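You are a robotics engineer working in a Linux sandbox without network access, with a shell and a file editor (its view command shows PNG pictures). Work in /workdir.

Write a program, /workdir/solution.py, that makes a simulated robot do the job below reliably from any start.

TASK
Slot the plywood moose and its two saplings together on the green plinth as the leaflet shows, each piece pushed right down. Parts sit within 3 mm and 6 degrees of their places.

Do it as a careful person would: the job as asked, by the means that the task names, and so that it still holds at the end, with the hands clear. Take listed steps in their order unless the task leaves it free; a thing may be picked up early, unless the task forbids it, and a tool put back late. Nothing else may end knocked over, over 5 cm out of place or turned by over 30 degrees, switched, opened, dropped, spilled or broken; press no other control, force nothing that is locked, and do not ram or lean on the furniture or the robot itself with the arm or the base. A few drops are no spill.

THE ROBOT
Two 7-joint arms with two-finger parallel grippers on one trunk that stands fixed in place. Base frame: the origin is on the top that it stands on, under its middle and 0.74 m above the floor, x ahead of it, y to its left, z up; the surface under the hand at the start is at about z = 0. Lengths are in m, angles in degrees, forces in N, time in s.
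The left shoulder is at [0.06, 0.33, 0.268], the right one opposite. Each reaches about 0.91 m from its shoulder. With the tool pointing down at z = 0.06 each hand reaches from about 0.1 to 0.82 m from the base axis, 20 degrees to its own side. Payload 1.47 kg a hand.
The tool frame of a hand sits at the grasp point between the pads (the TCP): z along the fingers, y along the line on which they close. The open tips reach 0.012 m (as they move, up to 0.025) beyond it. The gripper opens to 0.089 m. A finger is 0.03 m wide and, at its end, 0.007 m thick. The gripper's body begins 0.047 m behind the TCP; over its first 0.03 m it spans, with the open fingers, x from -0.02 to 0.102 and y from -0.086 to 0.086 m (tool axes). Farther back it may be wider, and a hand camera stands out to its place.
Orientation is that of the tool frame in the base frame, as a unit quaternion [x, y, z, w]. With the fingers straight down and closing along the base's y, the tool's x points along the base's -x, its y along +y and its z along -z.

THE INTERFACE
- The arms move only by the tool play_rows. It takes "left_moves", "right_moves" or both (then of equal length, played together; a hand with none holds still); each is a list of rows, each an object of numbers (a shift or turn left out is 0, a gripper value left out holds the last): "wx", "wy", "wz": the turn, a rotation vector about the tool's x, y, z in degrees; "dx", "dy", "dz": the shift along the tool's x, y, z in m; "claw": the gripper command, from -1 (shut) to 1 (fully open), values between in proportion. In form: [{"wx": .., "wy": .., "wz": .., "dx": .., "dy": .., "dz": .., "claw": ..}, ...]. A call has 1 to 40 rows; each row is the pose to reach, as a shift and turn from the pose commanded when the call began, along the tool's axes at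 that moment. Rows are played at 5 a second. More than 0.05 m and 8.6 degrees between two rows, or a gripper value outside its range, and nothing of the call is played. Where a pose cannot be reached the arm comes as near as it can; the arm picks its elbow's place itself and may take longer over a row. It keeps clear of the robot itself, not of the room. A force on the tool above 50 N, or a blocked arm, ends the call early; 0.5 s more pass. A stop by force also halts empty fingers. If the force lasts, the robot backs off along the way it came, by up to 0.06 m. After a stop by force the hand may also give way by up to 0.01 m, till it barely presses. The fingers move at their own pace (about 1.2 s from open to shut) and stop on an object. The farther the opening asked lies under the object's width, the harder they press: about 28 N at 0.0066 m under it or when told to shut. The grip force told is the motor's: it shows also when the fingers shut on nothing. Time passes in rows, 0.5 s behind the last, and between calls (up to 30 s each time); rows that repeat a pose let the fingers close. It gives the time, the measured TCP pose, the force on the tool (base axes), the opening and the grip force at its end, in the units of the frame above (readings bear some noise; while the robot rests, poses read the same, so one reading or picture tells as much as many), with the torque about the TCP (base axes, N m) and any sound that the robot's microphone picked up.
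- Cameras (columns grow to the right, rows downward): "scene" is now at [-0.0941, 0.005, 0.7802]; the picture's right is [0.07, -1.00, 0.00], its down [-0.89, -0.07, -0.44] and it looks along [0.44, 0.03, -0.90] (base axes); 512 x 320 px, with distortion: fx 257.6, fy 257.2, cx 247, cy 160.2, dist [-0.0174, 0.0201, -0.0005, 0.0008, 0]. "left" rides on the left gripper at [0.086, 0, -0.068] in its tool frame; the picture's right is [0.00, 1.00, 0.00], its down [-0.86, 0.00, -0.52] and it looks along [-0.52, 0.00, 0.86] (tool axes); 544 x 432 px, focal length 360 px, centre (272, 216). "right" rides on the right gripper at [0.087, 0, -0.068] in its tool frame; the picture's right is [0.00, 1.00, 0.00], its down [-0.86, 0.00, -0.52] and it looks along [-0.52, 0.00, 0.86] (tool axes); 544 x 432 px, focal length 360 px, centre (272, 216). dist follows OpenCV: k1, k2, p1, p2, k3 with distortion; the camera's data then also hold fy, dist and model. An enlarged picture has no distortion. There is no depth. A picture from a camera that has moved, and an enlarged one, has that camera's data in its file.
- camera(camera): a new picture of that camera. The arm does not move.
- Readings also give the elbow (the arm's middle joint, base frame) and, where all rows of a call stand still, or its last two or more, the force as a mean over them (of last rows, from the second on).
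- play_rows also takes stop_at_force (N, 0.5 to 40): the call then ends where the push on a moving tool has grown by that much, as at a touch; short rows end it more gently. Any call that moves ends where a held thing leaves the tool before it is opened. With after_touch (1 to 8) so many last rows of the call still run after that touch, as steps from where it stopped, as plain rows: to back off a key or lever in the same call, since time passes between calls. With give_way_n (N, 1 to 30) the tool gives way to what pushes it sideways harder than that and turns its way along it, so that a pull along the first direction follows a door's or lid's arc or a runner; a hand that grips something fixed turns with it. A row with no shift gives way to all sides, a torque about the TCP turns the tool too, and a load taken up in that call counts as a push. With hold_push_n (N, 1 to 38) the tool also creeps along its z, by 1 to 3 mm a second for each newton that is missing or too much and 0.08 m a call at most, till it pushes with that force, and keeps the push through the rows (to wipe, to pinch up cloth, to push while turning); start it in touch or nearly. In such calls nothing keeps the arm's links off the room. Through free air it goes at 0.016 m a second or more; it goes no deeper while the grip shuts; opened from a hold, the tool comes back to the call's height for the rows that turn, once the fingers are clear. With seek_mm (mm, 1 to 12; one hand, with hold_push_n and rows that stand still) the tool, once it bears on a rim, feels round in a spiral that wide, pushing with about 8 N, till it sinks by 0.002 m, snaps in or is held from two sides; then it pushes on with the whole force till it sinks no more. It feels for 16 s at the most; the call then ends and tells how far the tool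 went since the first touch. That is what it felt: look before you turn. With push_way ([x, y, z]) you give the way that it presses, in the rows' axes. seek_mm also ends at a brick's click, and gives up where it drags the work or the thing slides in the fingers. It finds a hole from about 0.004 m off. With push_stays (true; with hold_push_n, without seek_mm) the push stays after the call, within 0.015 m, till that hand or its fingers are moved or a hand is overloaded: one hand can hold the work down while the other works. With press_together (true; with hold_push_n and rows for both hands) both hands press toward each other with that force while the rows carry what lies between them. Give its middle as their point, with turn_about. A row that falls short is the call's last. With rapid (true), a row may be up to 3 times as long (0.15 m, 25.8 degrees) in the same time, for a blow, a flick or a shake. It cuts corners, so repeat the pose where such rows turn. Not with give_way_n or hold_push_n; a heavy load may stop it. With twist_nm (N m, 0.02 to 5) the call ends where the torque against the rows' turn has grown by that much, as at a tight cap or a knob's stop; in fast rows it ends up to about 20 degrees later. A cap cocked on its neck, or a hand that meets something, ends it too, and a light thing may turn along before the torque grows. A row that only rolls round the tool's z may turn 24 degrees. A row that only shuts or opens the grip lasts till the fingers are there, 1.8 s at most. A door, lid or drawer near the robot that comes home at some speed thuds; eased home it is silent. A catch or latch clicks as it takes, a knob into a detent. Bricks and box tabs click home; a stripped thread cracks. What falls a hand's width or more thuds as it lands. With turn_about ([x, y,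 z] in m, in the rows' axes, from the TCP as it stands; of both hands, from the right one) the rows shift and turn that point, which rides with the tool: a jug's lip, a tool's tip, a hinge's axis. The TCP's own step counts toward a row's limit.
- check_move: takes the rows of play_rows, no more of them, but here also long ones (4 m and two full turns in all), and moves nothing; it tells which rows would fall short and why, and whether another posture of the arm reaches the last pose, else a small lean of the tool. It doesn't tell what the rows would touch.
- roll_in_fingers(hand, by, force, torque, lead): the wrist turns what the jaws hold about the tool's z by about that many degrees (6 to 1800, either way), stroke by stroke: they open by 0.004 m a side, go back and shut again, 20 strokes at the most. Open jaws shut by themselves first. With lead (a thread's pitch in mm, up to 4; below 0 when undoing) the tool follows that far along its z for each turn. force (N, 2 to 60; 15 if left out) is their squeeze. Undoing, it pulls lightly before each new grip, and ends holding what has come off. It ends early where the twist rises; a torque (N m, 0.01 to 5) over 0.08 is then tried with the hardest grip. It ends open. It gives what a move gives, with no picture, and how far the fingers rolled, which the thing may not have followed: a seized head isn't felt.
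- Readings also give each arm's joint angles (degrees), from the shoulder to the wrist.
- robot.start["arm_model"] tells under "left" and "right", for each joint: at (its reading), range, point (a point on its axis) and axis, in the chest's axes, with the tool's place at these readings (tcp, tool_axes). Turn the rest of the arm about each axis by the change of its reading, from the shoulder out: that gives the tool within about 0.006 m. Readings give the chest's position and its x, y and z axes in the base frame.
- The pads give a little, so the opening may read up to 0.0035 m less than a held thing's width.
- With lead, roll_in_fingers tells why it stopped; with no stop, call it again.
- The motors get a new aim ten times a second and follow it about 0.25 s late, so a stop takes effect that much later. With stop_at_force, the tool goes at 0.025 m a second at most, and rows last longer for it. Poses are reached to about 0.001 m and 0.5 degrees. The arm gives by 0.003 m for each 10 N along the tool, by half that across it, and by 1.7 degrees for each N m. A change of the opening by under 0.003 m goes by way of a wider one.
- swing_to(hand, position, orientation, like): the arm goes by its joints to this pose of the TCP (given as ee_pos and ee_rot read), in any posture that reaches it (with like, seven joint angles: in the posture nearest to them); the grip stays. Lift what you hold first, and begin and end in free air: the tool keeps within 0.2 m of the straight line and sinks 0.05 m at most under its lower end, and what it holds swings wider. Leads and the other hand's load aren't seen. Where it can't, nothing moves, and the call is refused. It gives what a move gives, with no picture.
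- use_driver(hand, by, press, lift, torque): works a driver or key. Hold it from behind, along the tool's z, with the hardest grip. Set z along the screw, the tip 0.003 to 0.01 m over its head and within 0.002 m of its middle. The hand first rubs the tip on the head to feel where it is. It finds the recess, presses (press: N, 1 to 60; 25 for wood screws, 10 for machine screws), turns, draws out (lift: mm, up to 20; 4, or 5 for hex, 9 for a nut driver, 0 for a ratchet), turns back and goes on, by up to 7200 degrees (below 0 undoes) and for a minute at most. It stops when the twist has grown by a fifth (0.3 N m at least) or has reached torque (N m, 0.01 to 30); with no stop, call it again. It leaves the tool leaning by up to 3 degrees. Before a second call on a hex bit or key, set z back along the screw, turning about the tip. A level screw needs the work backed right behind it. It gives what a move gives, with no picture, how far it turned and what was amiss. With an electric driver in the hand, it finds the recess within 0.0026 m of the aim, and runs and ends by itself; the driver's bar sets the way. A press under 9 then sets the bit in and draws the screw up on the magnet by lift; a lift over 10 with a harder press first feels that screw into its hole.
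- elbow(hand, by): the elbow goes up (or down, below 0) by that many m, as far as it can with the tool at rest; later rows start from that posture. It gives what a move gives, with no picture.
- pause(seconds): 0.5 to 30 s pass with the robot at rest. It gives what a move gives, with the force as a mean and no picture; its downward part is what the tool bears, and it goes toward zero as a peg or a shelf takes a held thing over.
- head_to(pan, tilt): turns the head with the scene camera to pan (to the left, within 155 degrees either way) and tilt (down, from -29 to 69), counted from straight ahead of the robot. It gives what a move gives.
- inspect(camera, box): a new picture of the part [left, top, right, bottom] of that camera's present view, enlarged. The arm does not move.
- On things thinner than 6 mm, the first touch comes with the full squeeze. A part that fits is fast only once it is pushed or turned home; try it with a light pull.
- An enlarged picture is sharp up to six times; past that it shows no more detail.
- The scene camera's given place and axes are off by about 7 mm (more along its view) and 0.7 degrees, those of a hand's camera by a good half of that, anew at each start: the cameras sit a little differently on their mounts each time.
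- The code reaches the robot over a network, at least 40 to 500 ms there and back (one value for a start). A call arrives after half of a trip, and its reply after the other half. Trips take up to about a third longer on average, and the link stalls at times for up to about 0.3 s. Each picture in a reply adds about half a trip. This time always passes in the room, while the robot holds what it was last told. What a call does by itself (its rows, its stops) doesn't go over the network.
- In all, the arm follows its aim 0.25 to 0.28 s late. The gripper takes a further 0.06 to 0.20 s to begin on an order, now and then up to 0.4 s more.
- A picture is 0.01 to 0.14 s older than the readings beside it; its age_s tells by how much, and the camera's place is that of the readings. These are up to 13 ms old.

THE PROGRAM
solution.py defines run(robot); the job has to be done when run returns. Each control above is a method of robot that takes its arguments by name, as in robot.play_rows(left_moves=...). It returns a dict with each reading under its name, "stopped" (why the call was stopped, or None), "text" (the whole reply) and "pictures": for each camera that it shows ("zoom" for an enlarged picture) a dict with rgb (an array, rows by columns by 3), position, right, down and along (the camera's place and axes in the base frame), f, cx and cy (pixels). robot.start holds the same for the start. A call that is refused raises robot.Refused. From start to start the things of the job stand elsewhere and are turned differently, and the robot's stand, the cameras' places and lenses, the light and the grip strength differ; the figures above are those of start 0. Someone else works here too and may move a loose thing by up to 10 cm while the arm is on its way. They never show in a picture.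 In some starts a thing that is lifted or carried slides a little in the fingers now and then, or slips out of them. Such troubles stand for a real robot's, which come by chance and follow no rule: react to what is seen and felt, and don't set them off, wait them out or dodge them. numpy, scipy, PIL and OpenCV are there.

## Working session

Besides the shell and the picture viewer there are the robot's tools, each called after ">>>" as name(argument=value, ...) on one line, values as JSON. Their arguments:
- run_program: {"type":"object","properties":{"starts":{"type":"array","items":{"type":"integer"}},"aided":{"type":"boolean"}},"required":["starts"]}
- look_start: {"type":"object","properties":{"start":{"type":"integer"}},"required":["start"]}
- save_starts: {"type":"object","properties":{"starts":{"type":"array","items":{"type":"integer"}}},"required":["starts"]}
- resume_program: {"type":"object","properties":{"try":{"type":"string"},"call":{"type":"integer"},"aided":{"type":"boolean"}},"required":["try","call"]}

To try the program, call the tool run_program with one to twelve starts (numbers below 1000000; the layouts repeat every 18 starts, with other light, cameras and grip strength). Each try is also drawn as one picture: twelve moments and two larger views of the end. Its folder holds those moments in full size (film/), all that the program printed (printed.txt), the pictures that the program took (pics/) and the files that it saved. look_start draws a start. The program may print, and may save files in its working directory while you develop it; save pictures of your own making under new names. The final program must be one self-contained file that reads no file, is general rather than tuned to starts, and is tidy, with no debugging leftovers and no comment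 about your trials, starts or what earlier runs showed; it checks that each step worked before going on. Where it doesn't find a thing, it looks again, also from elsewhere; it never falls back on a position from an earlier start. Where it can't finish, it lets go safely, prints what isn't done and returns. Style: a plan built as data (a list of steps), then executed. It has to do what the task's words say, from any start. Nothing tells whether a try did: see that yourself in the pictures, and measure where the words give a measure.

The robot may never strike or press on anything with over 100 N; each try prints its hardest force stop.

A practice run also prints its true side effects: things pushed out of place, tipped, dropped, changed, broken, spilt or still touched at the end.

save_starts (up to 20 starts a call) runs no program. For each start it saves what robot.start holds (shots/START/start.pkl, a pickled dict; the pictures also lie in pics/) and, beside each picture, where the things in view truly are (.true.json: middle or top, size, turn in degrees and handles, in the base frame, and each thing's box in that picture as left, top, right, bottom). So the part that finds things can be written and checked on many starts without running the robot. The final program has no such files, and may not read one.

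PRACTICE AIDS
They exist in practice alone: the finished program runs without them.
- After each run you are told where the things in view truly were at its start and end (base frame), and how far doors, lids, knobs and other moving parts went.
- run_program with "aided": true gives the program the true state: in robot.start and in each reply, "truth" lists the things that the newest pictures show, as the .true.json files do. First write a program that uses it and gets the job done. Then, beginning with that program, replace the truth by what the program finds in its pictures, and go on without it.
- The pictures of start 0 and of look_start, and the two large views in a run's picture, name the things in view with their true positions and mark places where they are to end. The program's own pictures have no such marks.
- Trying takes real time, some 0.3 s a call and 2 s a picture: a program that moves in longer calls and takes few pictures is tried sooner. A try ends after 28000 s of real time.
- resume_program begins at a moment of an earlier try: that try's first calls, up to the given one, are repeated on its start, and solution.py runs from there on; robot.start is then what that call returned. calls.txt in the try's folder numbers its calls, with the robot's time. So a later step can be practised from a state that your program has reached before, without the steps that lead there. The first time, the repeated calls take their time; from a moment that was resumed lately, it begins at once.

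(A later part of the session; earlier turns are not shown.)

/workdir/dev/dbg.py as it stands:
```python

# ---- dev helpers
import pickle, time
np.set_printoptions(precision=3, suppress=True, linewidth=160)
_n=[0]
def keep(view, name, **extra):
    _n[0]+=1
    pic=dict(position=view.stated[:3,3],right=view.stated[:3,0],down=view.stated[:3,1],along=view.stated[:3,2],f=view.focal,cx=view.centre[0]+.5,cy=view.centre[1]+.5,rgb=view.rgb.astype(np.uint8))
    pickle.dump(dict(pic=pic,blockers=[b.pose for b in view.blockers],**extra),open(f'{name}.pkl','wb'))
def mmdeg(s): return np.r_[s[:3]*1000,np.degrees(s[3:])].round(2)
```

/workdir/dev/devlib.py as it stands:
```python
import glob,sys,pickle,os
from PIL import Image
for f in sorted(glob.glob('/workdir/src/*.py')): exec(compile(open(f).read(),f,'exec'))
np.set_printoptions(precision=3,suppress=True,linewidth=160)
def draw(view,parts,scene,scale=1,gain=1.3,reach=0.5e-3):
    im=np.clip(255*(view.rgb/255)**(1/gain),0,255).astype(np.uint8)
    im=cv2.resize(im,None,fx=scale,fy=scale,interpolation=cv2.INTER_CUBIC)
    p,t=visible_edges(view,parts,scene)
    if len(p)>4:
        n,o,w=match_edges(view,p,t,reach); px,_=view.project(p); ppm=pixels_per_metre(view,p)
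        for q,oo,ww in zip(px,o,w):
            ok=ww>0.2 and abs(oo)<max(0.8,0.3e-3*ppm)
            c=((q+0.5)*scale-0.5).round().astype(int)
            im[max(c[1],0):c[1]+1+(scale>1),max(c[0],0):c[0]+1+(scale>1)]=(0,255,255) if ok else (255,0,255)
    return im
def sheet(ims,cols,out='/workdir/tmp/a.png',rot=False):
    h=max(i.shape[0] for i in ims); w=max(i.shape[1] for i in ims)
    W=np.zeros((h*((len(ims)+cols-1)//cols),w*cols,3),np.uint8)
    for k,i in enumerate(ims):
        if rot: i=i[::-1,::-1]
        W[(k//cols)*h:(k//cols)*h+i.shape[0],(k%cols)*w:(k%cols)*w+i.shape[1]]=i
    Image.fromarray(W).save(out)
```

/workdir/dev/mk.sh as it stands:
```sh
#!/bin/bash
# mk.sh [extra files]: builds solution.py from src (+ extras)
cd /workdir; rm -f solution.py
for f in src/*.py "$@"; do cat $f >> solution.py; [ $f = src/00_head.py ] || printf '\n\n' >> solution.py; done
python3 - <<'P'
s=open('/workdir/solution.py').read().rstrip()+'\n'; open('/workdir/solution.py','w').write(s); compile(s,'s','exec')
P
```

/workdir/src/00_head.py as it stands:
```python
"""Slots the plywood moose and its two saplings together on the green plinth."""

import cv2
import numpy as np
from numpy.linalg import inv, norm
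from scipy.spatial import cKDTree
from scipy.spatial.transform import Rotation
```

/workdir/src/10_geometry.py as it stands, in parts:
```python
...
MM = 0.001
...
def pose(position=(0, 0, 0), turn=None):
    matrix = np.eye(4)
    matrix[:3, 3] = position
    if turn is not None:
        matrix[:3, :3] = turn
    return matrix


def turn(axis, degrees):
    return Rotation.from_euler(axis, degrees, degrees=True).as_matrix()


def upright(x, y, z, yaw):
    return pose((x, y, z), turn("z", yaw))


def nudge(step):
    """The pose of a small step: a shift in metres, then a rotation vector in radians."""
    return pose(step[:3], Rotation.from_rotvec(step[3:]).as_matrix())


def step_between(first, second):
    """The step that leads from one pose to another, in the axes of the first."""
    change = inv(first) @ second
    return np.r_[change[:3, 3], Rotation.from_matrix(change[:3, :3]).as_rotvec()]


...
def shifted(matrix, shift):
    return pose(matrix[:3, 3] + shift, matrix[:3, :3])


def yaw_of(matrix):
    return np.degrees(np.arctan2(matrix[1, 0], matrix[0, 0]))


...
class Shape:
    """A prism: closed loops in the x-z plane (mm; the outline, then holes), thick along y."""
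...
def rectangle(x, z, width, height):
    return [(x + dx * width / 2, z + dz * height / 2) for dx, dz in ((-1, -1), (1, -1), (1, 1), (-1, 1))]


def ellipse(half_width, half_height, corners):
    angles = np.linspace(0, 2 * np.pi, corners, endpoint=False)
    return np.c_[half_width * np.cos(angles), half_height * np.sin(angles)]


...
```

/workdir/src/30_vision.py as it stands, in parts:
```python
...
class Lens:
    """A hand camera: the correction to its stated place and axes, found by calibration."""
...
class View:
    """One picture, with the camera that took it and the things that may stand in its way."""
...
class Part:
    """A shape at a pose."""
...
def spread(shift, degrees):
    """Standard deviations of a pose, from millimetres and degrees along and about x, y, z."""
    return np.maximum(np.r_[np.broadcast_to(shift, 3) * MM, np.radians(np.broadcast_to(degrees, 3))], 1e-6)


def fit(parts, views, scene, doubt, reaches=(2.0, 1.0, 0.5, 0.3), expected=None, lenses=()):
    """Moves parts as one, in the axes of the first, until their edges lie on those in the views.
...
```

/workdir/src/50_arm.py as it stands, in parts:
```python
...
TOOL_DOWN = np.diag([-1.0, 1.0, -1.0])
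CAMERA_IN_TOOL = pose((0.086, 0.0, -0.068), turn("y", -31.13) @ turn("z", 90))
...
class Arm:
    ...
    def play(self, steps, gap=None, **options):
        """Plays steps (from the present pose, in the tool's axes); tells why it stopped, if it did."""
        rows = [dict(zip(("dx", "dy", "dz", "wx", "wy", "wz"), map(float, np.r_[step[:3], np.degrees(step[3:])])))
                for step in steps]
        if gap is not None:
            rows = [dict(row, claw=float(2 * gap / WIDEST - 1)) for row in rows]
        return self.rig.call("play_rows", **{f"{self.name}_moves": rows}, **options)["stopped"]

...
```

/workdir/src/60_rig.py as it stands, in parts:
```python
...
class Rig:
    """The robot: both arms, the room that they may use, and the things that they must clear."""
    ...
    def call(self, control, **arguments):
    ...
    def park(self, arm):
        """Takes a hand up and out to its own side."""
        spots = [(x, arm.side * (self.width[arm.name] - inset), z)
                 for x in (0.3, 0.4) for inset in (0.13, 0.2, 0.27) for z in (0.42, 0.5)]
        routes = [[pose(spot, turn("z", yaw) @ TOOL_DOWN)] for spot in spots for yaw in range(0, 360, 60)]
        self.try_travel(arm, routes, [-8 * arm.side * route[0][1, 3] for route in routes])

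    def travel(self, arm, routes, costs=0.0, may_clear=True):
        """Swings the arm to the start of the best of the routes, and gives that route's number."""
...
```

```bash
cd /workdir; cat > tmp/t.py <<'EOF'
exec(open('dev/devlib.py').read())
import time
def mk(a=118,b=58,lx=64,lw=6.6,ll=58.6,sx=16,sy=43,sl=24.6,sw=6.6,t=22):
    return Shape([ellipse(a,b,32),rectangle(lx,0,lw,ll),rectangle(-lx,0,lw,ll),rectangle(sx,sy,sl,sw),rectangle(-sx,-sy,sl,sw)],t)
L={'r':Lens(),'l':Lens()}
c=pickle.load(open('tmp/cal12.pkl','rb'))
for h in L: L[h].correction=c[h]
D=[pickle.load(open(f'runs/007_start12/c{h}{i}.pkl','rb')) for h in 'rl' for i in range(6)]
V=[View(d['pic'],L['rl'[k//6]]) for k,d in enumerate(D)]
A=[View(pickle.load(open(f'runs/007_start12/a{h}{i}.pkl','rb'))['pic'],L[h]) for h in 'rl' for i in range(6)]
P=Part('plinth',mk(),upright(.2542,.0767,.011,-53.7)@pose(turn=turn('x',-90)))
print(fit([P],V,[],spread((5,0,5),(0,2,0)),reaches=(2,1,0.5,0.3,0.3),lenses=list(L.values())))
print(P.pose[:3,3]*1000,yaw_of(P.pose))
for l in L.values(): s=step_between(np.eye(4),l.correction); print(s[:3]*1000,np.degrees(s[3:]))
P0=P.pose.copy()
for k,v in enumerate(V+A):
    P.pose=P0.copy()
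    ag=fit([P],[v],[],spread(2,1),reaches=(1,0.5,0.3))
    # camera error that explains it
    e=step_between(v.camera,P0@inv(P.pose)@v.camera)
    d=step_between(P0,P.pose)
    s=step_between(D[k%12]['tool']@CAMERA_IN_TOOL,v.stated)
    print(k,round(ag,2),'cam err',e[:3]*1000,np.degrees(e[3:]),'plinth',(P.pose[:3,3]-P0[:3,3])*1000,'| stated-vs-tool',s[:3]*1000)
P.pose=P0
pickle.dump({h:l.correction for h,l in L.items()},open('tmp/cal12.pkl','wb'))
sheet([draw(V[i],[P],[]) for i in (0,1,5,11)],2)
l=pickle.load(open('runs/005_start12/cr0.pkl','rb'))['last']; print(l['text'][:100],l['t'])
EOF
python3 tmp/t.py; head -5 runs/005_start12/calls.txt
```

```text
0.6409208690452461
[254.132  76.588  11.   ] -53.54004806270243
[-3.98   1.494  1.414] [ 0.212 -0.252 -0.1  ]
[ 0.401 -1.464  6.492] [-0.286  0.215 -0.145]
0 0.78 cam err [-0.089 -3.687  0.476] [-0.711  0.015  0.112] plinth [ 0.202 -0.01   0.441] | stated-vs-tool [-0.539 -1.128 -0.076]
1 0.77 cam err [-1.255 -0.559 -0.174] [-0.031  0.222  0.107] plinth [-0.055  0.426  0.057] | stated-vs-tool [-0.1   -0.032 -0.063]
2 0.9 cam err [-2.339 -1.131 -0.365] [-0.226  0.464  0.03 ] plinth [ 0.177  0.367 -0.435] | stated-vs-tool [-0.849 -0.934  0.131]
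3 0.8 cam err [-0.095 -1.372  0.412] [-0.342  0.004 -0.059] plinth [0.139 0.075 0.408] | stated-vs-tool [-0.202 -1.222 -0.061]
4 0.74 cam err [ 0.981  0.547 -0.464] [ 0.067 -0.137 -0.114] plinth [ 0.04   0.166 -0.424] | stated-vs-tool [ 0.163 -0.088  0.02 ]
5 0.92 cam err [-1.976 -1.341  0.229] [-0.253  0.4    0.306] plinth [ 0.22  -0.166  0.096] | stated-vs-tool [-0.294 -0.693  0.171]
6 0.74 cam err [-0.264 -2.     0.103] [-0.393 -0.024  0.085] plinth [ 0.094 -0.393  0.094] | stated-vs-tool [ 0.191 -0.424 -0.116]
7 0.8 cam err [ 2.056  1.965 -0.487] [ 0.345 -0.317  0.144] plinth [-0.396 -0.206 -0.522] | stated-vs-tool [-0.203 -0.799 -0.057]
8 0.73 cam err [ 0.109 -0.583 -0.291] [-0.096 -0.034  0.057] plinth [-0.101 -0.194 -0.196] | stated-vs-tool [-0.052 -0.375  0.19 ]
9 0.84 cam err [-0.409  0.998 -0.085] [0.208 0.1   0.054] plinth [ 0.056 -0.128 -0.154] | stated-vs-tool [ 0.392 -0.548 -0.237]
10 0.8 cam err [ 0.042  2.118 -0.286] [ 0.275 -0.005  0.09 ] plinth [ 0.021 -0.063 -0.322] | stated-vs-tool [-0.516 -0.553 -0.15 ]
11 0.71 cam err [-0.258 -0.154 -0.032] [-0.056  0.1   -0.008] plinth [-0.25   0.105 -0.127] | stated-vs-tool [-0.248 -0.717  0.056]
12 0.78 cam err [ 0.175 -3.603  0.486] [-0.702 -0.029  0.113] plinth [0.236 0.014 0.454] | stated-vs-tool [-0.539 -1.128 -0.076]
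13 0.76 cam err [-1.157 -0.557 -0.196] [-0.03   0.203  0.144] plinth [-0.051  0.434  0.038] | stated-vs-tool [-0.1   -0.114 -0.12 ]
14 0.89 cam err [-2.466 -1.273 -0.311] [-0.243  0.487  0.024] plinth [ 0.185  0.371 -0.372] | stated-vs-tool [-0.902 -1.1   -0.009]
15 0.8 cam err [-0.276 -1.424  0.19 ] [-0.327  0.008 -0.067] plinth [ 0.192 -0.163  0.234] | stated-vs-tool [-0.562 -1.176 -0.257]
16 0.73 cam err [ 1.405  0.738 -0.546] [ 0.088 -0.187 -0.105] plinth [ 0.084  0.138 -0.51 ] | stated-vs-tool [ 0.026 -0.078 -0.086]
17 0.91 cam err [-1.967 -1.283  0.213] [-0.25   0.404  0.312] plinth [ 0.256 -0.171  0.051] | stated-vs-tool [-0.294 -0.693  0.171]
18 0.71 cam err [-0.283 -1.553 -0.022] [-0.296 -0.025  0.063] plinth [ 0.019 -0.415 -0.024] | stated-vs-tool [ 0.191 -0.333 -0.007]
19 0.81 cam err [ 2.041  1.873 -0.467] [ 0.339 -0.316  0.115] plinth [-0.386 -0.245 -0.469] | stated-vs-tool [-0.303 -0.798 -0.057]
20 0.71 cam err [ 0.267 -0.492 -0.215] [-0.093 -0.068  0.093] plinth [-0.001 -0.153 -0.185] | stated-vs-tool [-0.846 -0.418  0.024]
21 0.85 cam err [-0.149  1.109 -0.015] [0.219 0.025 0.04 ] plinth [ 0.072 -0.22  -0.115] | stated-vs-tool [ 0.615 -0.536 -0.232]
22 0.79 cam err [-1.318  2.796 -0.475] [0.359 0.193 0.196] plinth [-0.064 -0.156 -0.522] | stated-vs-tool [-0.603 -0.598 -0.171]
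23 0.71 cam err [-0.311 -0.33  -0.046] [-0.082  0.109 -0.007] plinth [-0.251  0.073 -0.099] | stated-vs-tool [-0.248 -0.799  0.114]
t: 4.8
left_ee_pos: [0.3007, 0.4508, 0.328]
left_ee_rot: [0.0, 1.0, 0.0, 0.0]
left_contact_force: [- 4.8
1 2.1 s play_rows
2 4.8 s play_rows
3 5.1 s camera
4 9.4 s play_rows
5 9.8 s camera
```

```bash
cd /workdir; cat > tmp/t.py <<'EOF'
exec(open('dev/devlib.py').read())
for n in [f'c{h}{i}' for h in 'rl' for i in range(6)]:
    d=pickle.load(open(f'runs/005_start12/{n}.pkl','rb')); l=d['last']; h={'r':'right','l':'left'}[n[1]]
    T=pose(l[h+'_ee_pos'],Rotation.from_quat(l[h+'_ee_rot']).as_matrix()); v=View(d['pic'],Lens())
    s=inv(T)@v.stated; print(n,s[:3,3]*1000,np.degrees(step_between(CAMERA_IN_TOOL,s)[3:]),d['pic']['age_s'],l['t'])
for n in sorted(glob.glob('runs/007_start12/*_pre.pkl')+glob.glob('runs/007_start12/*_own.pkl')+glob.glob('runs/007_start12/c*.pkl')):
    d=pickle.load(open(n,'rb')); v=View(d['pic'],Lens()); s=inv(d['tool'])@v.stated; print(n[17:],s[:3,3]*1000,np.degrees(step_between(CAMERA_IN_TOOL,s)[3:]),v.focal)
for s_ in range(6):
    l=pickle.load(open(f'shots/{s_}/start.pkl','rb'))
    for h in('left','right'):
        T=pose(l[h+'_ee_pos'],Rotation.from_quat(l[h+'_ee_rot']).as_matrix()); v=View(l['pictures'][h],Lens())
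        s=inv(T)@v.stated; print(s_,h,s[:3,3]*1000,np.degrees(step_between(CAMERA_IN_TOOL,s)[3:]), (T[:3,3]-np.array(l['arm_model'][h]['tcp'])-l['chest position'])*1000)
EOF
python3 tmp/t.py
```

```text
cr0 [ 86.514  -0.191 -67.612] [-0.132  0.006 -0.035] 0.099 4.8
cr1 [ 86.163  -0.49  -68.006] [0.121 0.022 0.037] 0.104 9.4
cr2 [ 86.683   0.167 -67.547] [-0.111  0.035 -0.015] 0.102 14.7
cr3 [ 86.017  -0.2   -68.045] [-0.001 -0.037 -0.036] 0.108 18.9
cr4 [ 85.979  -0.212 -67.681] [ 0.28  -0.134 -0.052] 0.092 22.6
cr5 [ 86.517   0.333 -67.588] [-0.006 -0.041 -0.036] 0.11 27.6
cl0 [ 86.78   -0.238 -67.703] [-0.109 -0.089 -0.011] 0.101 35.7
cl1 [ 86.364  -0.124 -68.025] [-0.044  0.091  0.038] 0.097 40.0
cl2 [ 87.242  -0.052 -67.578] [-0.08  -0.025 -0.042] 0.101 45.3
cl3 [ 86.888  -0.149 -67.705] [-0.094 -0.058 -0.072] 0.12 49.5
cl4 [ 86.996   0.367 -68.445] [0.026 0.108 0.105] 0.127 53.7
cl5 [ 86.922  -0.032 -67.666] [-0.089 -0.035 -0.055] 0.126 58.0
belly_own.pkl [ 86.265   0.135 -67.773] [0.034 0.056 0.005] 360.5
belly_pre.pkl [ 86.113  -0.219 -67.91 ] [0.082 0.074 0.055] 360.5
cl0.pkl [ 86.422   0.191 -67.88 ] [0.019 0.097 0.091] 742.9
cl1.pkl [ 86.713  -0.203 -67.636] [-0.116 -0.006 -0.023] 711.2
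cl2.pkl [ 86.222  -0.052 -67.643] [-0.07   0.006 -0.027] 727.8
cl3.pkl [ 86.592   0.392 -67.919] [-0.048  0.054  0.058] 414.7
cl4.pkl [ 86.551  -0.516 -67.842] [-0.04  -0.027 -0.019] 790.6
cl5.pkl [ 86.585  -0.248 -67.581] [-0.152  0.022  0.014] 797.3
cr0.pkl [ 87.005  -0.539 -67.482] [-0.005  0.052 -0.031] 745.2
cr1.pkl [ 86.06   -0.1   -68.037] [ 0.084 -0.078  0.02 ] 710.6
cr2.pkl [ 86.732  -0.849 -67.405] [ 0.004  0.001 -0.011] 727.8
cr3.pkl [ 87.078  -0.202 -67.42 ] [-0.063  0.059  0.07 ] 522.7
cr4.pkl [ 86.065   0.163 -67.938] [ 0.02  -0.093 -0.025] 973.4
cr5.pkl [ 86.505  -0.294 -67.495] [ 0.029 -0.031  0.067] 890.0
leg_own.pkl [ 86.235   0.5   -67.528] [0.003 0.029 0.03 ] 360.5
leg_pre.pkl [ 86.19    0.023 -67.43 ] [-0.008  0.03   0.02 ] 360.5
sapling_own.pkl [ 86.735  -0.435 -67.326] [0.039 0.083 0.059] 360.5
sapling_pre.pkl [ 86.665  -0.62  -67.796] [ 0.06   0.074 -0.002] 360.5
scarf_own.pkl [ 86.9    -0.38  -67.699] [0.087 0.062 0.029] 360.5
scarf_pre.pkl [ 86.538  -0.285 -67.878] [0.137 0.025 0.015] 360.5
shoulder_own.pkl [ 86.109   0.2   -67.885] [ 0.039  0.038 -0.003] 360.5
shoulder_pre.pkl [ 86.418   0.03  -67.971] [ 0.027  0.084 -0.025] 360.5
0 left [ 86.7   0.1 -67.5] [0.012 0.058 0.013] [ 0.   0.2 -0.1]
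0 right [ 86.2  -0.5 -67.7] [-0.009  0.053  0.021] [-0.1  0.1 -0.1]
1 left [ 86.836   0.2   -67.726] [-0.02  -0.001 -0.029] [ 0.1  0.2 -0.1]
1 right [ 86.1  -0.5 -67.6] [0.045 0.029 0.035] [0.1 0.2 0. ]
2 left [ 86.6   0.5 -67.8] [-0.009  0.079 -0.043] [-0.1 -0.1  0.1]
2 right [ 86.765  -0.5   -67.574] [-0.053  0.022 -0.034] [ 0.1 -0.   0.1]
3 left [ 86.4  -0.3 -67.6] [-0.042  0.003 -0.012] [0.1 0.2 0. ]
3 right [ 87.064   0.474 -67.874] [ 0.018 -0.036  0.061] [ 0.3  0.4 -0.1]
4 left [ 86.1   0.4 -67.7] [-0.047 -0.013 -0.143] [-0.1 -0.2  0. ]
4 right [ 86.9  -0.5 -67.8] [-0.05  -0.004 -0.127] [-0.2 -0.2 -0.1]
5 left [ 86.7  -0.5 -67.6] [-0.083  0.07   0.004] [0.1 0.3 0.2]
5 right [ 85.568   0.229 -66.471] [-0.02   0.093 -0.033] [0.1 0.2 0.3]
```

```bash
cd /workdir; cat > tmp/t.py <<'EOF'
exec(open('dev/devlib.py').read())
def mk(a=118,b=58,lx=64,lw=6.6,ll=58.6,sx=16,sy=43,sl=24.6,sw=6.6,t=22):
    return Shape([ellipse(a,b,32),rectangle(lx,0,lw,ll),rectangle(-lx,0,lw,ll),rectangle(sx,sy,sl,sw),rectangle(-sx,-sy,sl,sw)],t)
D=[pickle.load(open(f'runs/007_start12/c{h}{i}.pkl','rb')) for h in 'rl' for i in range(6)]
for n in [f'c{h}{i}' for h in 'rl' for i in range(6)]:
    d=pickle.load(open(f'runs/005_start12/{n}.pkl','rb')); l=d['last']; h={'r':'right','l':'left'}[n[1]]
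    d['tool']=pose(l[h+'_ee_pos'],Rotation.from_quat(l[h+'_ee_rot']).as_matrix()); D.append(d)
for mode in ('stated','tool','mix'):
    L={'r':Lens(),'l':Lens()}
    c=pickle.load(open('tmp/cal12.pkl','rb'))
    for h in L: L[h].correction=c[h]
    V=[View(d['pic'],L['rl'[k//6%2]]) for k,d in enumerate(D)]
    for v,d in zip(V,D):
        T=d['tool']@shifted(CAMERA_IN_TOOL,(0.0005,0,0.0003))
        if mode=='tool': v.stated=T
        if mode=='mix': v.stated=pose(T[:3,3],v.stated[:3,:3])
    P=Part('plinth',mk(),upright(.2542,.0767,.011,-53.7)@pose(turn=turn('x',-90)))
    print(mode,fit([P],V,[],spread((5,0.5,5),(0,2,0)),reaches=(2,1,1,0.5,0.5),lenses=list(L.values())))
    print(P.pose[:3,3]*1000,yaw_of(P.pose))
    for l in L.values(): s=step_between(np.eye(4),l.correction); print(s[:3]*1000,np.degrees(s[3:]))
    P0=P.pose.copy(); E=[]
    for k,v in enumerate(V):
        P.pose=P0.copy()
        ag=fit([P],[v],[],spread((2,0,2),(0,1,0)),reaches=(1,0.5,0.3))
        E.append(np.r_[(P.pose[:2,3]-P0[:2,3])*1000,yaw_of(P.pose)-yaw_of(P0)])
    print(np.array(E).T.round(2),np.std(E,axis=0))
EOF
python3 tmp/t.py
```

```text
stated 0.6794936200140661
[254.229  76.652  11.341] -53.51016254520889
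[-4.411  0.921  1.276] [ 0.106 -0.196 -0.12 ]
[ 1.911 -0.266  6.383] [-0.124  0.011 -0.146]
[[ 0.08 -0.05  0.37 -0.05 -0.06  0.11 -0.28 -0.04 -0.07 -0.73 -0.1   0.04  0.08  0.03  0.01  0.28  0.02  0.07 -0.22  0.04 -0.24 -0.12  0.01 -0.27]
 [-0.01  0.19  0.13  0.27  0.03 -0.33 -0.89 -0.23 -0.51 -0.29  0.03 -0.05  0.12  0.09 -0.07  0.09  0.02  0.35 -0.09 -0.3  -0.21  0.04 -0.11  0.13]
 [-0.01  0.02 -0.23 -0.05 -0.09  0.1   0.06  0.04 -0.05 -0.   -0.01 -0.03  0.02 -0.02 -0.12  0.07 -0.12 -0.22  0.07  0.13  0.28  0.07 -0.09 -0.12]] [0.207 0.263 0.11 ]
tool 0.7203036243904891
[253.921  76.679  11.24 ] -54.00384206745206
[-4.195  0.252  1.465] [-0.007 -0.278  0.35 ]
[ 2.772 -0.566  6.155] [-0.214 -0.236  0.31 ]
[[-0.09 -0.03 -0.05  0.02  0.05  0.25 -0.12  0.08  0.29  0.12 -0.    0.28 -0.25  0.04 -0.13  0.02 -0.7   0.34 -0.11 -0.1  -0.08  0.18 -0.54  0.15]
 [-0.06  0.05 -0.02  0.07  0.   -0.15  0.26 -0.    0.1   0.06 -0.09  0.32  0.12  0.07 -0.09 -0.22  0.3   0.05  0.33  0.07 -0.04  0.05  0.08  0.18]
 [ 0.04  0.09 -0.21  0.02 -0.09  0.14  0.15  0.   -0.1  -0.13 -0.06 -0.17 -0.03  0.03  0.    0.04 -0.06 -0.14  0.05  0.1  -0.16 -0.01  0.12 -0.12]] [0.237 0.139 0.101]
mix 0.7418121446898426
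[254.103  76.416  11.158] -53.84398685156109
[-4.796 -0.039  1.694] [-0.05  -0.141  0.194]
[ 2.102 -0.949  6.397] [-0.247 -0.097  0.141]
[[-0.2   0.13 -0.34 -0.08  0.08  0.12 -0.01 -0.05  0.   -0.06  0.05  0.02  0.06 -0.14 -0.04 -0.12  0.28  0.13 -0.    0.08 -0.03  0.05 -0.09  0.03]
 [-0.22 -0.12  0.09  0.05  0.05 -0.07 -0.08 -0.24  0.09  0.18  0.04 -0.08  0.41 -0.2  -0.1  -0.03 -0.37  0.07  0.12  0.27  0.13 -0.13  0.34  0.03]
 [ 0.07  0.07 -0.16 -0.06 -0.07  0.09  0.1   0.04 -0.01  0.01 -0.01 -0.11  0.02  0.05  0.02  0.09 -0.1  -0.08  0.07  0.14 -0.07  0.07  0.06 -0.02]] [0.122 0.181 0.076]
```

```bash
cd /workdir; cat > dev/e2.py <<'EOF'
def run(robot):
    rig=Rig(robot); rig.width['left']=0.6; rig.width['right']=0.55; rig.front=0.47
    for arm,p in ((rig.arms['left'],(0.27,0.12,0.2)),(rig.arms['right'],(0.25,-0.02,0.2))):
        g=pose(p,turn('z',140*arm.side)@TOOL_DOWN)
        rig.travel(arm,[[g]]); cmd=g.copy()
        def rep(tag): print(f'{tag:28s}',rig.reply['t'],mmdeg(step_between(cmd,arm.tool)),arm.angles)
        rep('swing')
        for k in range(2): rig.call('pause',seconds=1); rep('pause')
        def go(d,n=1,hold=0,**kw):
            nonlocal cmd
            s=np.r_[np.array(d[:3])*MM,np.radians(d[3:]) if len(d)>3 else np.zeros(3)]
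            arm.play([s*k/n for k in range(1,n+1)]+[s]*hold,**kw); cmd=cmd@nudge(s); rep(f'{d} {n} {hold} {list(kw)[:1]}')
        go((0,0,0),1,2)
        go((0,0,60),3)
        for k in range(3): rig.call('pause',seconds=0.5); rep('pause')
        for k in range(4): go((0,0.3,0))
        for k in range(4): go((0,-0.3,0))
        for k in range(3): go((0.5,0,0))
        for k in range(3): go((0,0,0,0,0,0.2))
        for k in range(3): go((0,0,0),1,4)
        for k in range(4): go((0,0,2),2)
        for k in range(3): go((0,0,4),4,0,stop_at_force=5)
        go((0,0,-20),2,3)
        go((0,0,20),20,3)
        print(rig.reply['text'][:300])
        rig.park(arm)
EOF
dev/mk.sh dev/dbg.py dev/e2.py
```

```text
(no output)
```

>>> run_program(starts=[12])

```text
start 12: the program ran to its end; ended at 108 s after 70 calls; force stops 0; side effects: none; picture: runs/008_start12/film.png
truly, at the start (base frame, m): oval plinth middle [0.254, 0.077, 0.011], turned -54.0 degrees; leg piece middle [0.275, 0.405, 0.064], turned -70.0 degrees; leg piece middle [0.315, 0.298, 0.064], turned -70.0 degrees; belly rib middle [0.287, 0.373, 0.046], turned -70.0 degrees; belly rib middle [0.327, 0.266, 0.046], turned -70.0 degrees; shoulder rib middle [0.3, 0.338, 0.055], turned -70.0 degrees; moose scarf middle [0.292, -0.177, 0.043], turned -129.0 degrees; antler piece middle [0.22, -0.266, 0.056], turned -129.0 degrees; moose muzzle middle [0.244, -0.236, 0.038], turned -129.0 degrees; fir sapling middle [0.315, -0.148, 0.044], turned -129.0 degrees; fir sapling middle [0.268, -0.207, 0.044], turned -129.0 degrees; moose body middle [0.424, 0.088, 0.055], turned -89.0 degrees; leaflet middle [0.59, 0.007, 0.133], turned -94.0 degrees; slotted holder middle [0.268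, -0.207, 0.013], turned -129.0 degrees; narrow slotted holder middle [0.424, 0.114, 0.013], turned -89.0 degrees; slotted holder middle [0.3, 0.338, 0.013], turned -70.0 degrees
truly, at the end (base frame, m): oval plinth middle [0.254, 0.077, 0.011], turned -54.0 degrees; leg piece middle [0.275, 0.405, 0.064], turned -70.0 degrees; leg piece middle [0.315, 0.298, 0.064], turned -70.0 degrees; belly rib middle [0.287, 0.373, 0.046], turned -70.0 degrees; belly rib middle [0.327, 0.266, 0.046], turned -70.0 degrees; shoulder rib middle [0.3, 0.338, 0.055], turned -70.0 degrees; moose scarf middle [0.292, -0.177, 0.043], turned -129.0 degrees; antler piece middle [0.22, -0.266, 0.056], turned -129.0 degrees; moose muzzle middle [0.244, -0.236, 0.038], turned -129.0 degrees; fir sapling middle [0.315, -0.148, 0.044], turned -129.0 degrees; fir sapling middle [0.268, -0.207, 0.044], turned -129.0 degrees; moose body middle [0.424, 0.088, 0.055], turned -89.0 degrees; bridge pier middle [0.375, -0.5, 0.023], turned -98.0 degrees; road deck middle [0.34, -0.415, 0.007], turned 2.0 degrees; slotted holder middle [0.3, 0.338, 0.013], turned -70.0 degrees; bridge pier middle [0.265, -0.5, 0.023], turned -84.0 degrees
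0 []          76.4 [ 0.35 -0.1   1.2  -0.03 -0.25  0.12] [ 54.4 -12.7   4.  146.1   1.3  46.8  17.6]
(0.5, 0, 0) 1 0 []           77.4 [-0.15 -0.1   1.1  -0.03 -0.25  0.12] [ 54.4 -12.7   4.  146.1   1.3  46.8  17.6]
(0.5, 0, 0) 1 0 []           78.4 [-0.65 -0.1   1.1  -0.03 -0.25  0.12] [ 54.4 -12.7   4.  146.1   1.3  46.8  17.6]
(0.5, 0, 0) 1 0 []           79.4 [-0.79 -0.84  0.   -0.03 -0.25  0.12] [ 54.5 -12.7   4.1 145.9   1.3  47.   17.7]
(0, 0, 0, 0, 0, 0.2) 1 0 []  80.5 [-0.72 -0.78  0.1  -0.03 -0.25 -0.08] [ 54.4 -12.7   4.1 145.9   1.3  47.   17.7]
(0, 0, 0, 0, 0, 0.2) 1 0 []  81.5 [ 0.24 -0.37  0.   -0.03 -0.25 -0.28] [ 54.4 -12.5   4.  145.8   1.3  47.   17.6]
(0, 0, 0, 0, 0, 0.2) 1 0 []  82.6 [ 0.16 -0.43  0.   -0.03 -0.25  0.03] [ 54.3 -12.5   4.1 145.8   1.3  46.9  18.1]
(0, 0, 0) 1 4 []             84.4 [ 0.16 -0.43  0.   -0.03 -0.25  0.03] [ 54.3 -12.5   4.1 145.8   1.3  46.9  18.1]
(0, 0, 0) 1 4 []             86.2 [ 0.16 -0.43  0.   -0.03 -0.25  0.03] [ 54.3 -12.5   4.1 145.8   1.3  46.9  18.1]
(0, 0, 0) 1 4 []             88.0 [ 0.16 -0.43  0.   -0.03 -0.25  0.03] [ 54.3 -12.5   4.1 145.8   1.3  46.9  18.1]
(0, 0, 2) 2 0 []             89.2 [-0.46 -0.94  0.3  -0.03 -0.25  0.03] [ 54.4 -12.4   4.2 146.1   1.3  46.5  18.2]
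(0, 0, 2) 2 0 []             90.5 [-0.54 -0.36  0.3  -0.03 -0.25  0.03] [ 54.3 -12.2   4.2 146.2   1.3  46.2  18.1]
(0, 0, 2) 2 0 []             91.7 [-0.48 -0.44 -0.7  -0.03 -0.25  0.03] [ 54.3 -12.    4.2 146.3   1.3  45.9  18.1]
(0, 0, 2) 2 0 []             92.9 [-0.92  0.1   0.2  -0.03 -0.25  0.03] [ 54.2 -11.8   4.2 146.6   1.3  45.4  18. ]
(0, 0, 4) 4 0 ['stop_at_force'] 94.5 [ 0.34 -0.02  0.6  -0.03 -0.25  0.03] [ 54.2 -11.    4.2 146.7   1.2  44.5  18.1]
(0, 0, 4) 4 0 ['stop_at_force'] 96.2 [-0.13  0.24  0.3  -0.03 -0.25  0.03] [ 54.1 -10.6   4.3 147.    1.2  43.8  18.1]
(0, 0, 4) 4 0 ['stop_at_force'] 97.8 [ 0.42  0.04 -0.7  -0.03 -0.25  0.03] [ 54.1 -10.1   4.3 147.2   1.2  43.1  18.1]
(0, 0, -20) 2 3 []           99.6 [ 0.33 -0.16 -0.5   0.04 -0.11  0.03] [ 54.  -12.7   4.4 145.9   1.4  46.9  17.9]
(0, 0, 20) 20 3 []           105.0 [-0.08  0.02 -0.1   0.04 -0.11  0.03] [ 53.8 -10.3   4.6 147.4   1.3  42.9  18. ]
t: 105.0
left_ee_pos: [0.2998, 0.4699, 0.42]
left_ee_rot: [1.0, 0.001, 0.001, 0.001]
left_contact_force: [-0.7, -0.1, -0.3]
left_mean force: [0.1, -0.12, -0.03]
left_ft_torque: [0.01, 0.04, 0.05]
left_finger_gap: 0.0889
left_finger_force: 0.1
left_joint angles: [3.5, -38.5, -19.5, 115.9, -12.1, 100.
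```

```bash
cd /workdir; grep -v "^left_\|^right_" runs/008*/printed.txt | cut -c1-135
```

```text
swing                        4.0 [ 0.05 -0.56  0.2   0.22 -0.08 -0.12] [ 64.3 -34.8 -17.6 151.4 -11.4  62.7  15.2]
pause                        5.8 [ 0.05 -0.56  0.1   0.22 -0.08 -0.01] [ 64.3 -34.8 -17.6 151.4 -11.4  62.7  15.1]
pause                        7.6 [ 0.05 -0.56  0.1   0.22 -0.08 -0.01] [ 64.3 -34.8 -17.6 151.4 -11.4  62.7  15.1]
(0, 0, 0) 1 2 []             9.0 [ 0.05 -0.56  0.1   0.22 -0.08 -0.01] [ 64.3 -34.8 -17.6 151.4 -11.4  62.7  15.1]
(0, 0, 60) 3 0 []            10.4 [-0.35 -0.1   0.5   0.18 -0.19 -0.01] [ 63.6 -28.8 -19.  158.1 -12.   50.2  14.6]
pause                        11.8 [-0.27 -0.17  0.    0.22 -0.08 -0.01] [ 63.5 -28.9 -19.  158.1 -12.   50.2  14.6]
pause                        13.1 [-0.33 -0.24  0.1   0.22 -0.08 -0.01] [ 63.5 -28.9 -19.  158.1 -12.   50.2  14.6]
pause                        14.4 [-0.33 -0.24  0.1   0.22 -0.08 -0.01] [ 63.5 -28.9 -19.  158.1 -12.   50.2  14.6]
(0, 0.3, 0) 1 0 []           15.4 [-0.33 -0.54  0.1   0.22 -0.08 -0.01] [ 63.5 -28.9 -19.  158.1 -12.   50.2  14.6]
(0, 0.3, 0) 1 0 []           16.4 [-0.33 -0.84  0.1   0.22 -0.08 -0.01] [ 63.5 -28.9 -19.  158.1 -12.   50.2  14.6]
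(0, 0.3, 0) 1 0 []           17.4 [-0.53  0.33  0.3   0.22 -0.08 -0.01] [ 63.6 -28.8 -18.8 158.1 -11.9  50.1  14.8]
(0, 0.3, 0) 1 0 []           18.5 [-0.6  -0.05  0.4   0.22 -0.08 -0.01] [ 63.6 -28.9 -18.9 158.1 -11.9  50.1  14.8]
(0, -0.3, 0) 1 0 []          19.5 [-0.6   0.25  0.4   0.22 -0.08 -0.01] [ 63.6 -28.9 -18.9 158.1 -11.9  50.1  14.8]
(0, -0.3, 0) 1 0 []          20.5 [-0.6   0.55  0.4   0.22 -0.08 -0.01] [ 63.6 -28.9 -18.9 158.1 -11.9  50.1  14.8]
(0, -0.3, 0) 1 0 []          21.6 [ 0.26  0.01 -0.5   0.07 -0.15 -0.01] [ 63.6 -28.8 -18.9 157.9 -11.9  50.3  14.6]
(0, -0.3, 0) 1 0 []          22.6 [-0.54 -0.33  0.6   0.22 -0.08 -0.01] [ 63.5 -28.9 -19.  158.2 -12.   50.1  14.5]
(0.5, 0, 0) 1 0 []           23.6 [ 0.52 -0.34  0.5   0.22 -0.08 -0.01] [ 63.6 -28.5 -19.1 157.9 -11.9  50.   14.5]
(0.5, 0, 0) 1 0 []           24.7 [ 0.23 -0.25 -0.6   0.22 -0.08 -0.01] [ 63.5 -28.7 -19.  157.8 -11.9  50.2  14.5]
(0.5, 0, 0) 1 0 []           25.7 [ 0.23  0.51 -0.2   0.22 -0.08 -0.01] [ 63.6 -28.5 -19.  157.7 -11.8  50.2  14.5]
(0, 0, 0, 0, 0, 0.2) 1 0 []  26.7 [ 0.87 -0.29 -0.5   0.22 -0.08 -0.21] [ 63.6 -28.3 -19.1 157.6 -11.8  50.1  14.4]
(0, 0, 0, 0, 0, 0.2) 1 0 []  27.7 [ 0.25  0.36 -0.2   0.22 -0.08  0.1 ] [ 63.7 -28.5 -19.  157.7 -11.9  50.1  14. ]
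(0, 0, 0, 0, 0, 0.2) 1 0 []  28.8 [ 0.32  0.3  -0.3   0.21 -0.08 -0.1 ] [ 63.7 -28.5 -19.  157.7 -11.9  50.1  14. ]
(0, 0, 0) 1 4 []             30.6 [ 0.32  0.3  -0.3   0.21 -0.08 -0.1 ] [ 63.7 -28.5 -19.  157.7 -11.9  50.1  14. ]
(0, 0, 0) 1 4 []             32.4 [ 0.32  0.3  -0.3   0.21 -0.08 -0.1 ] [ 63.7 -28.5 -19.  157.7 -11.9  50.1  14. ]
(0, 0, 0) 1 4 []             34.2 [ 0.32  0.3  -0.3   0.21 -0.08 -0.1 ] [ 63.7 -28.5 -19.  157.7 -11.9  50.1  14. ]
(0, 0, 2) 2 0 []             35.5 [-0.35 -0.18  0.    0.21 -0.08 -0.1 ] [ 63.6 -28.3 -19.1 158.  -12.   49.7  14. ]
(0, 0, 2) 2 0 []             36.7 [ 0.3  -0.34  0.    0.21 -0.08 -0.1 ] [ 63.6 -27.9 -19.2 158.1 -11.9  49.1  13.9]
(0, 0, 2) 2 0 []             37.9 [-0.08 -0.94  0.5   0.22 -0.08 -0.21] [ 63.5 -27.6 -19.3 158.4 -12.   48.6  13.8]
(0, 0, 2) 2 0 []             39.1 [-0.17 -0.73  0.5   0.21 -0.08 -0.1 ] [ 63.5 -27.3 -19.4 158.6 -12.   48.2  13.8]
(0, 0, 4) 4 0 ['stop_at_force'] 40.8 [ 0.06 -0.01 -0.9   0.21 -0.08 -0.1 ] [ 63.6 -26.9 -19.4 158.8 -11.9  47.5  13.8]
(0, 0, 4) 4 0 ['stop_at_force'] 42.4 [ 0.18  0.29  0.2   0.21 -0.08 -0.1 ] [ 63.6 -26.2 -19.5 159.2 -11.9  46.4  13.8]
(0, 0, 4) 4 0 ['stop_at_force'] 44.0 [-0.63 -0.2   0.1   0.21 -0.08 -0.1 ] [ 63.5 -25.7 -19.6 159.6 -12.   45.5  13.7]
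(0, 0, -20) 2 3 []           45.8 [ 0.69  0.11  1.1   0.21 -0.08 -0.1 ] [ 63.3 -28.1 -18.7 157.8 -11.6  49.7  13.8]
(0, 0, 20) 20 3 []           51.3 [-0.02  0.2   0.2   0.21 -0.08 -0.1 ] [ 63.1 -25.5 -19.1 159.6 -11.6  45.4  13.5]
t: 51.3
swing                        57.7 [-0.21  0.09 -0.4  -0.03 -0.25  0.23] [ 54.9 -18.6   3.3 140.4   1.3  58.4  17.6]
pause                        59.5 [-0.05  0.22 -0.5  -0.03 -0.25  0.12] [ 55.  -18.6   3.3 140.4   1.3  58.4  17.5]
pause                        61.3 [-0.05  0.22 -0.5  -0.03 -0.25  0.12] [ 55.  -18.6   3.3 140.4   1.3  58.4  17.5]
(0, 0, 0) 1 2 []             62.8 [-0.05  0.22 -0.5  -0.03 -0.25  0.12] [ 55.  -18.6   3.3 140.4   1.3  58.4  17.5]
(0, 0, 60) 3 0 []            64.2 [ 0.41 -0.96 -0.7  -0.03 -0.25  0.12] [ 54.5 -12.8   4.1 145.9   1.3  47.2  17.7]
pause                        65.5 [ 0.41 -0.96 -0.7  -0.03 -0.25  0.12] [ 54.5 -12.9   4.1 145.9   1.3  47.1  17.7]
pause                        66.8 [ 0.41 -0.96 -0.7  -0.03 -0.25  0.12] [ 54.5 -12.9   4.1 145.9   1.3  47.1  17.7]
pause                        68.2 [ 0.41 -0.96 -0.7  -0.03 -0.25  0.12] [ 54.5 -12.9   4.1 145.9   1.3  47.1  17.7]
(0, 0.3, 0) 1 0 []           69.2 [ 0.62 -0.57 -0.5  -0.03 -0.25  0.12] [ 54.4 -12.8   4.  146.    1.3  47.   17.6]
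(0, 0.3, 0) 1 0 []           70.2 [ 0.33 -0.84 -0.3  -0.03 -0.25  0.12] [ 54.5 -12.9   4.  146.    1.3  47.   17.6]
(0, 0.3, 0) 1 0 []           71.2 [ 0.9   0.51 -0.1  -0.03 -0.25  0.12] [ 54.3 -12.9   3.9 146.1   1.3  47.   17.4]
(0, 0.3, 0) 1 0 []           72.3 [ 0.07 -0.35 -0.2  -0.03 -0.25  0.12] [ 54.4 -13.    4.  146.2   1.3  47.   17.5]
(0, -0.3, 0) 1 0 []          73.3 [ 0.07 -0.05 -0.2  -0.03 -0.25  0.12] [ 54.4 -13.    4.  146.2   1.3  47.   17.5]
(0, -0.3, 0) 1 0 []          74.3 [ 0.07  0.25 -0.2  -0.03 -0.25  0.12] [ 54.4 -13.    4.  146.2   1.3  47.   17.5]
(0, -0.3, 0) 1 0 []          75.3 [ 0.36 -0.26 -0.1  -0.03 -0.25  0.12] [ 54.4 -12.8   4.  146.    1.3  47.   17.6]
(0, -0.3, 0) 1 0 []          76.4 [ 0.35 -0.1   1.2  -0.03 -0.25  0.12] [ 54.4 -12.7   4.  146.1   1.3  46.8  17.6]
(0.5, 0, 0) 1 0 []           77.4 [-0.15 -0.1   1.1  -0.03 -0.25  0.12] [ 54.4 -12.7   4.  146.1   1.3  46.8  17.6]
(0.5, 0, 0) 1 0 []           78.4 [-0.65 -0.1   1.1  -0.03 -0.25  0.12] [ 54.4 -12.7   4.  146.1   1.3  46.8  17.6]
(0.5, 0, 0) 1 0 []           79.4 [-0.79 -0.84  0.   -0.03 -0.25  0.12] [ 54.5 -12.7   4.1 145.9   1.3  47.   17.7]
(0, 0, 0, 0, 0, 0.2) 1 0 []  80.5 [-0.72 -0.78  0.1  -0.03 -0.25 -0.08] [ 54.4 -12.7   4.1 145.9   1.3  47.   17.7]
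(0, 0, 0, 0, 0, 0.2) 1 0 []  81.5 [ 0.24 -0.37  0.   -0.03 -0.25 -0.28] [ 54.4 -12.5   4.  145.8   1.3  47.   17.6]
(0, 0, 0, 0, 0, 0.2) 1 0 []  82.6 [ 0.16 -0.43  0.   -0.03 -0.25  0.03] [ 54.3 -12.5   4.1 145.8   1.3  46.9  18.1]
(0, 0, 0) 1 4 []             84.4 [ 0.16 -0.43  0.   -0.03 -0.25  0.03] [ 54.3 -12.5   4.1 145.8   1.3  46.9  18.1]
(0, 0, 0) 1 4 []             86.2 [ 0.16 -0.43  0.   -0.03 -0.25  0.03] [ 54.3 -12.5   4.1 145.8   1.3  46.9  18.1]
(0, 0, 0) 1 4 []             88.0 [ 0.16 -0.43  0.   -0.03 -0.25  0.03] [ 54.3 -12.5   4.1 145.8   1.3  46.9  18.1]
(0, 0, 2) 2 0 []             89.2 [-0.46 -0.94  0.3  -0.03 -0.25  0.03] [ 54.4 -12.4   4.2 146.1   1.3  46.5  18.2]
(0, 0, 2) 2 0 []             90.5 [-0.54 -0.36  0.3  -0.03 -0.25  0.03] [ 54.3 -12.2   4.2 146.2   1.3  46.2  18.1]
(0, 0, 2) 2 0 []             91.7 [-0.48 -0.44 -0.7  -0.03 -0.25  0.03] [ 54.3 -12.    4.2 146.3   1.3  45.9  18.1]
(0, 0, 2) 2 0 []             92.9 [-0.92  0.1   0.2  -0.03 -0.25  0.03] [ 54.2 -11.8   4.2 146.6   1.3  45.4  18. ]
(0, 0, 4) 4 0 ['stop_at_force'] 94.5 [ 0.34 -0.02  0.6  -0.03 -0.25  0.03] [ 54.2 -11.    4.2 146.7   1.2  44.5  18.1]
(0, 0, 4) 4 0 ['stop_at_force'] 96.2 [-0.13  0.24  0.3  -0.03 -0.25  0.03] [ 54.1 -10.6   4.3 147.    1.2  43.8  18.1]
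(0, 0, 4) 4 0 ['stop_at_force'] 97.8 [ 0.42  0.04 -0.7  -0.03 -0.25  0.03] [ 54.1 -10.1   4.3 147.2   1.2  43.1  18.1]
(0, 0, -20) 2 3 []           99.6 [ 0.33 -0.16 -0.5   0.04 -0.11  0.03] [ 54.  -12.7   4.4 145.9   1.4  46.9  17.9]
(0, 0, 20) 20 3 []           105.0 [-0.08  0.02 -0.1   0.04 -0.11  0.03] [ 53.8 -10.3   4.6 147.4   1.3  42.9  18. ]
t: 105.0
```

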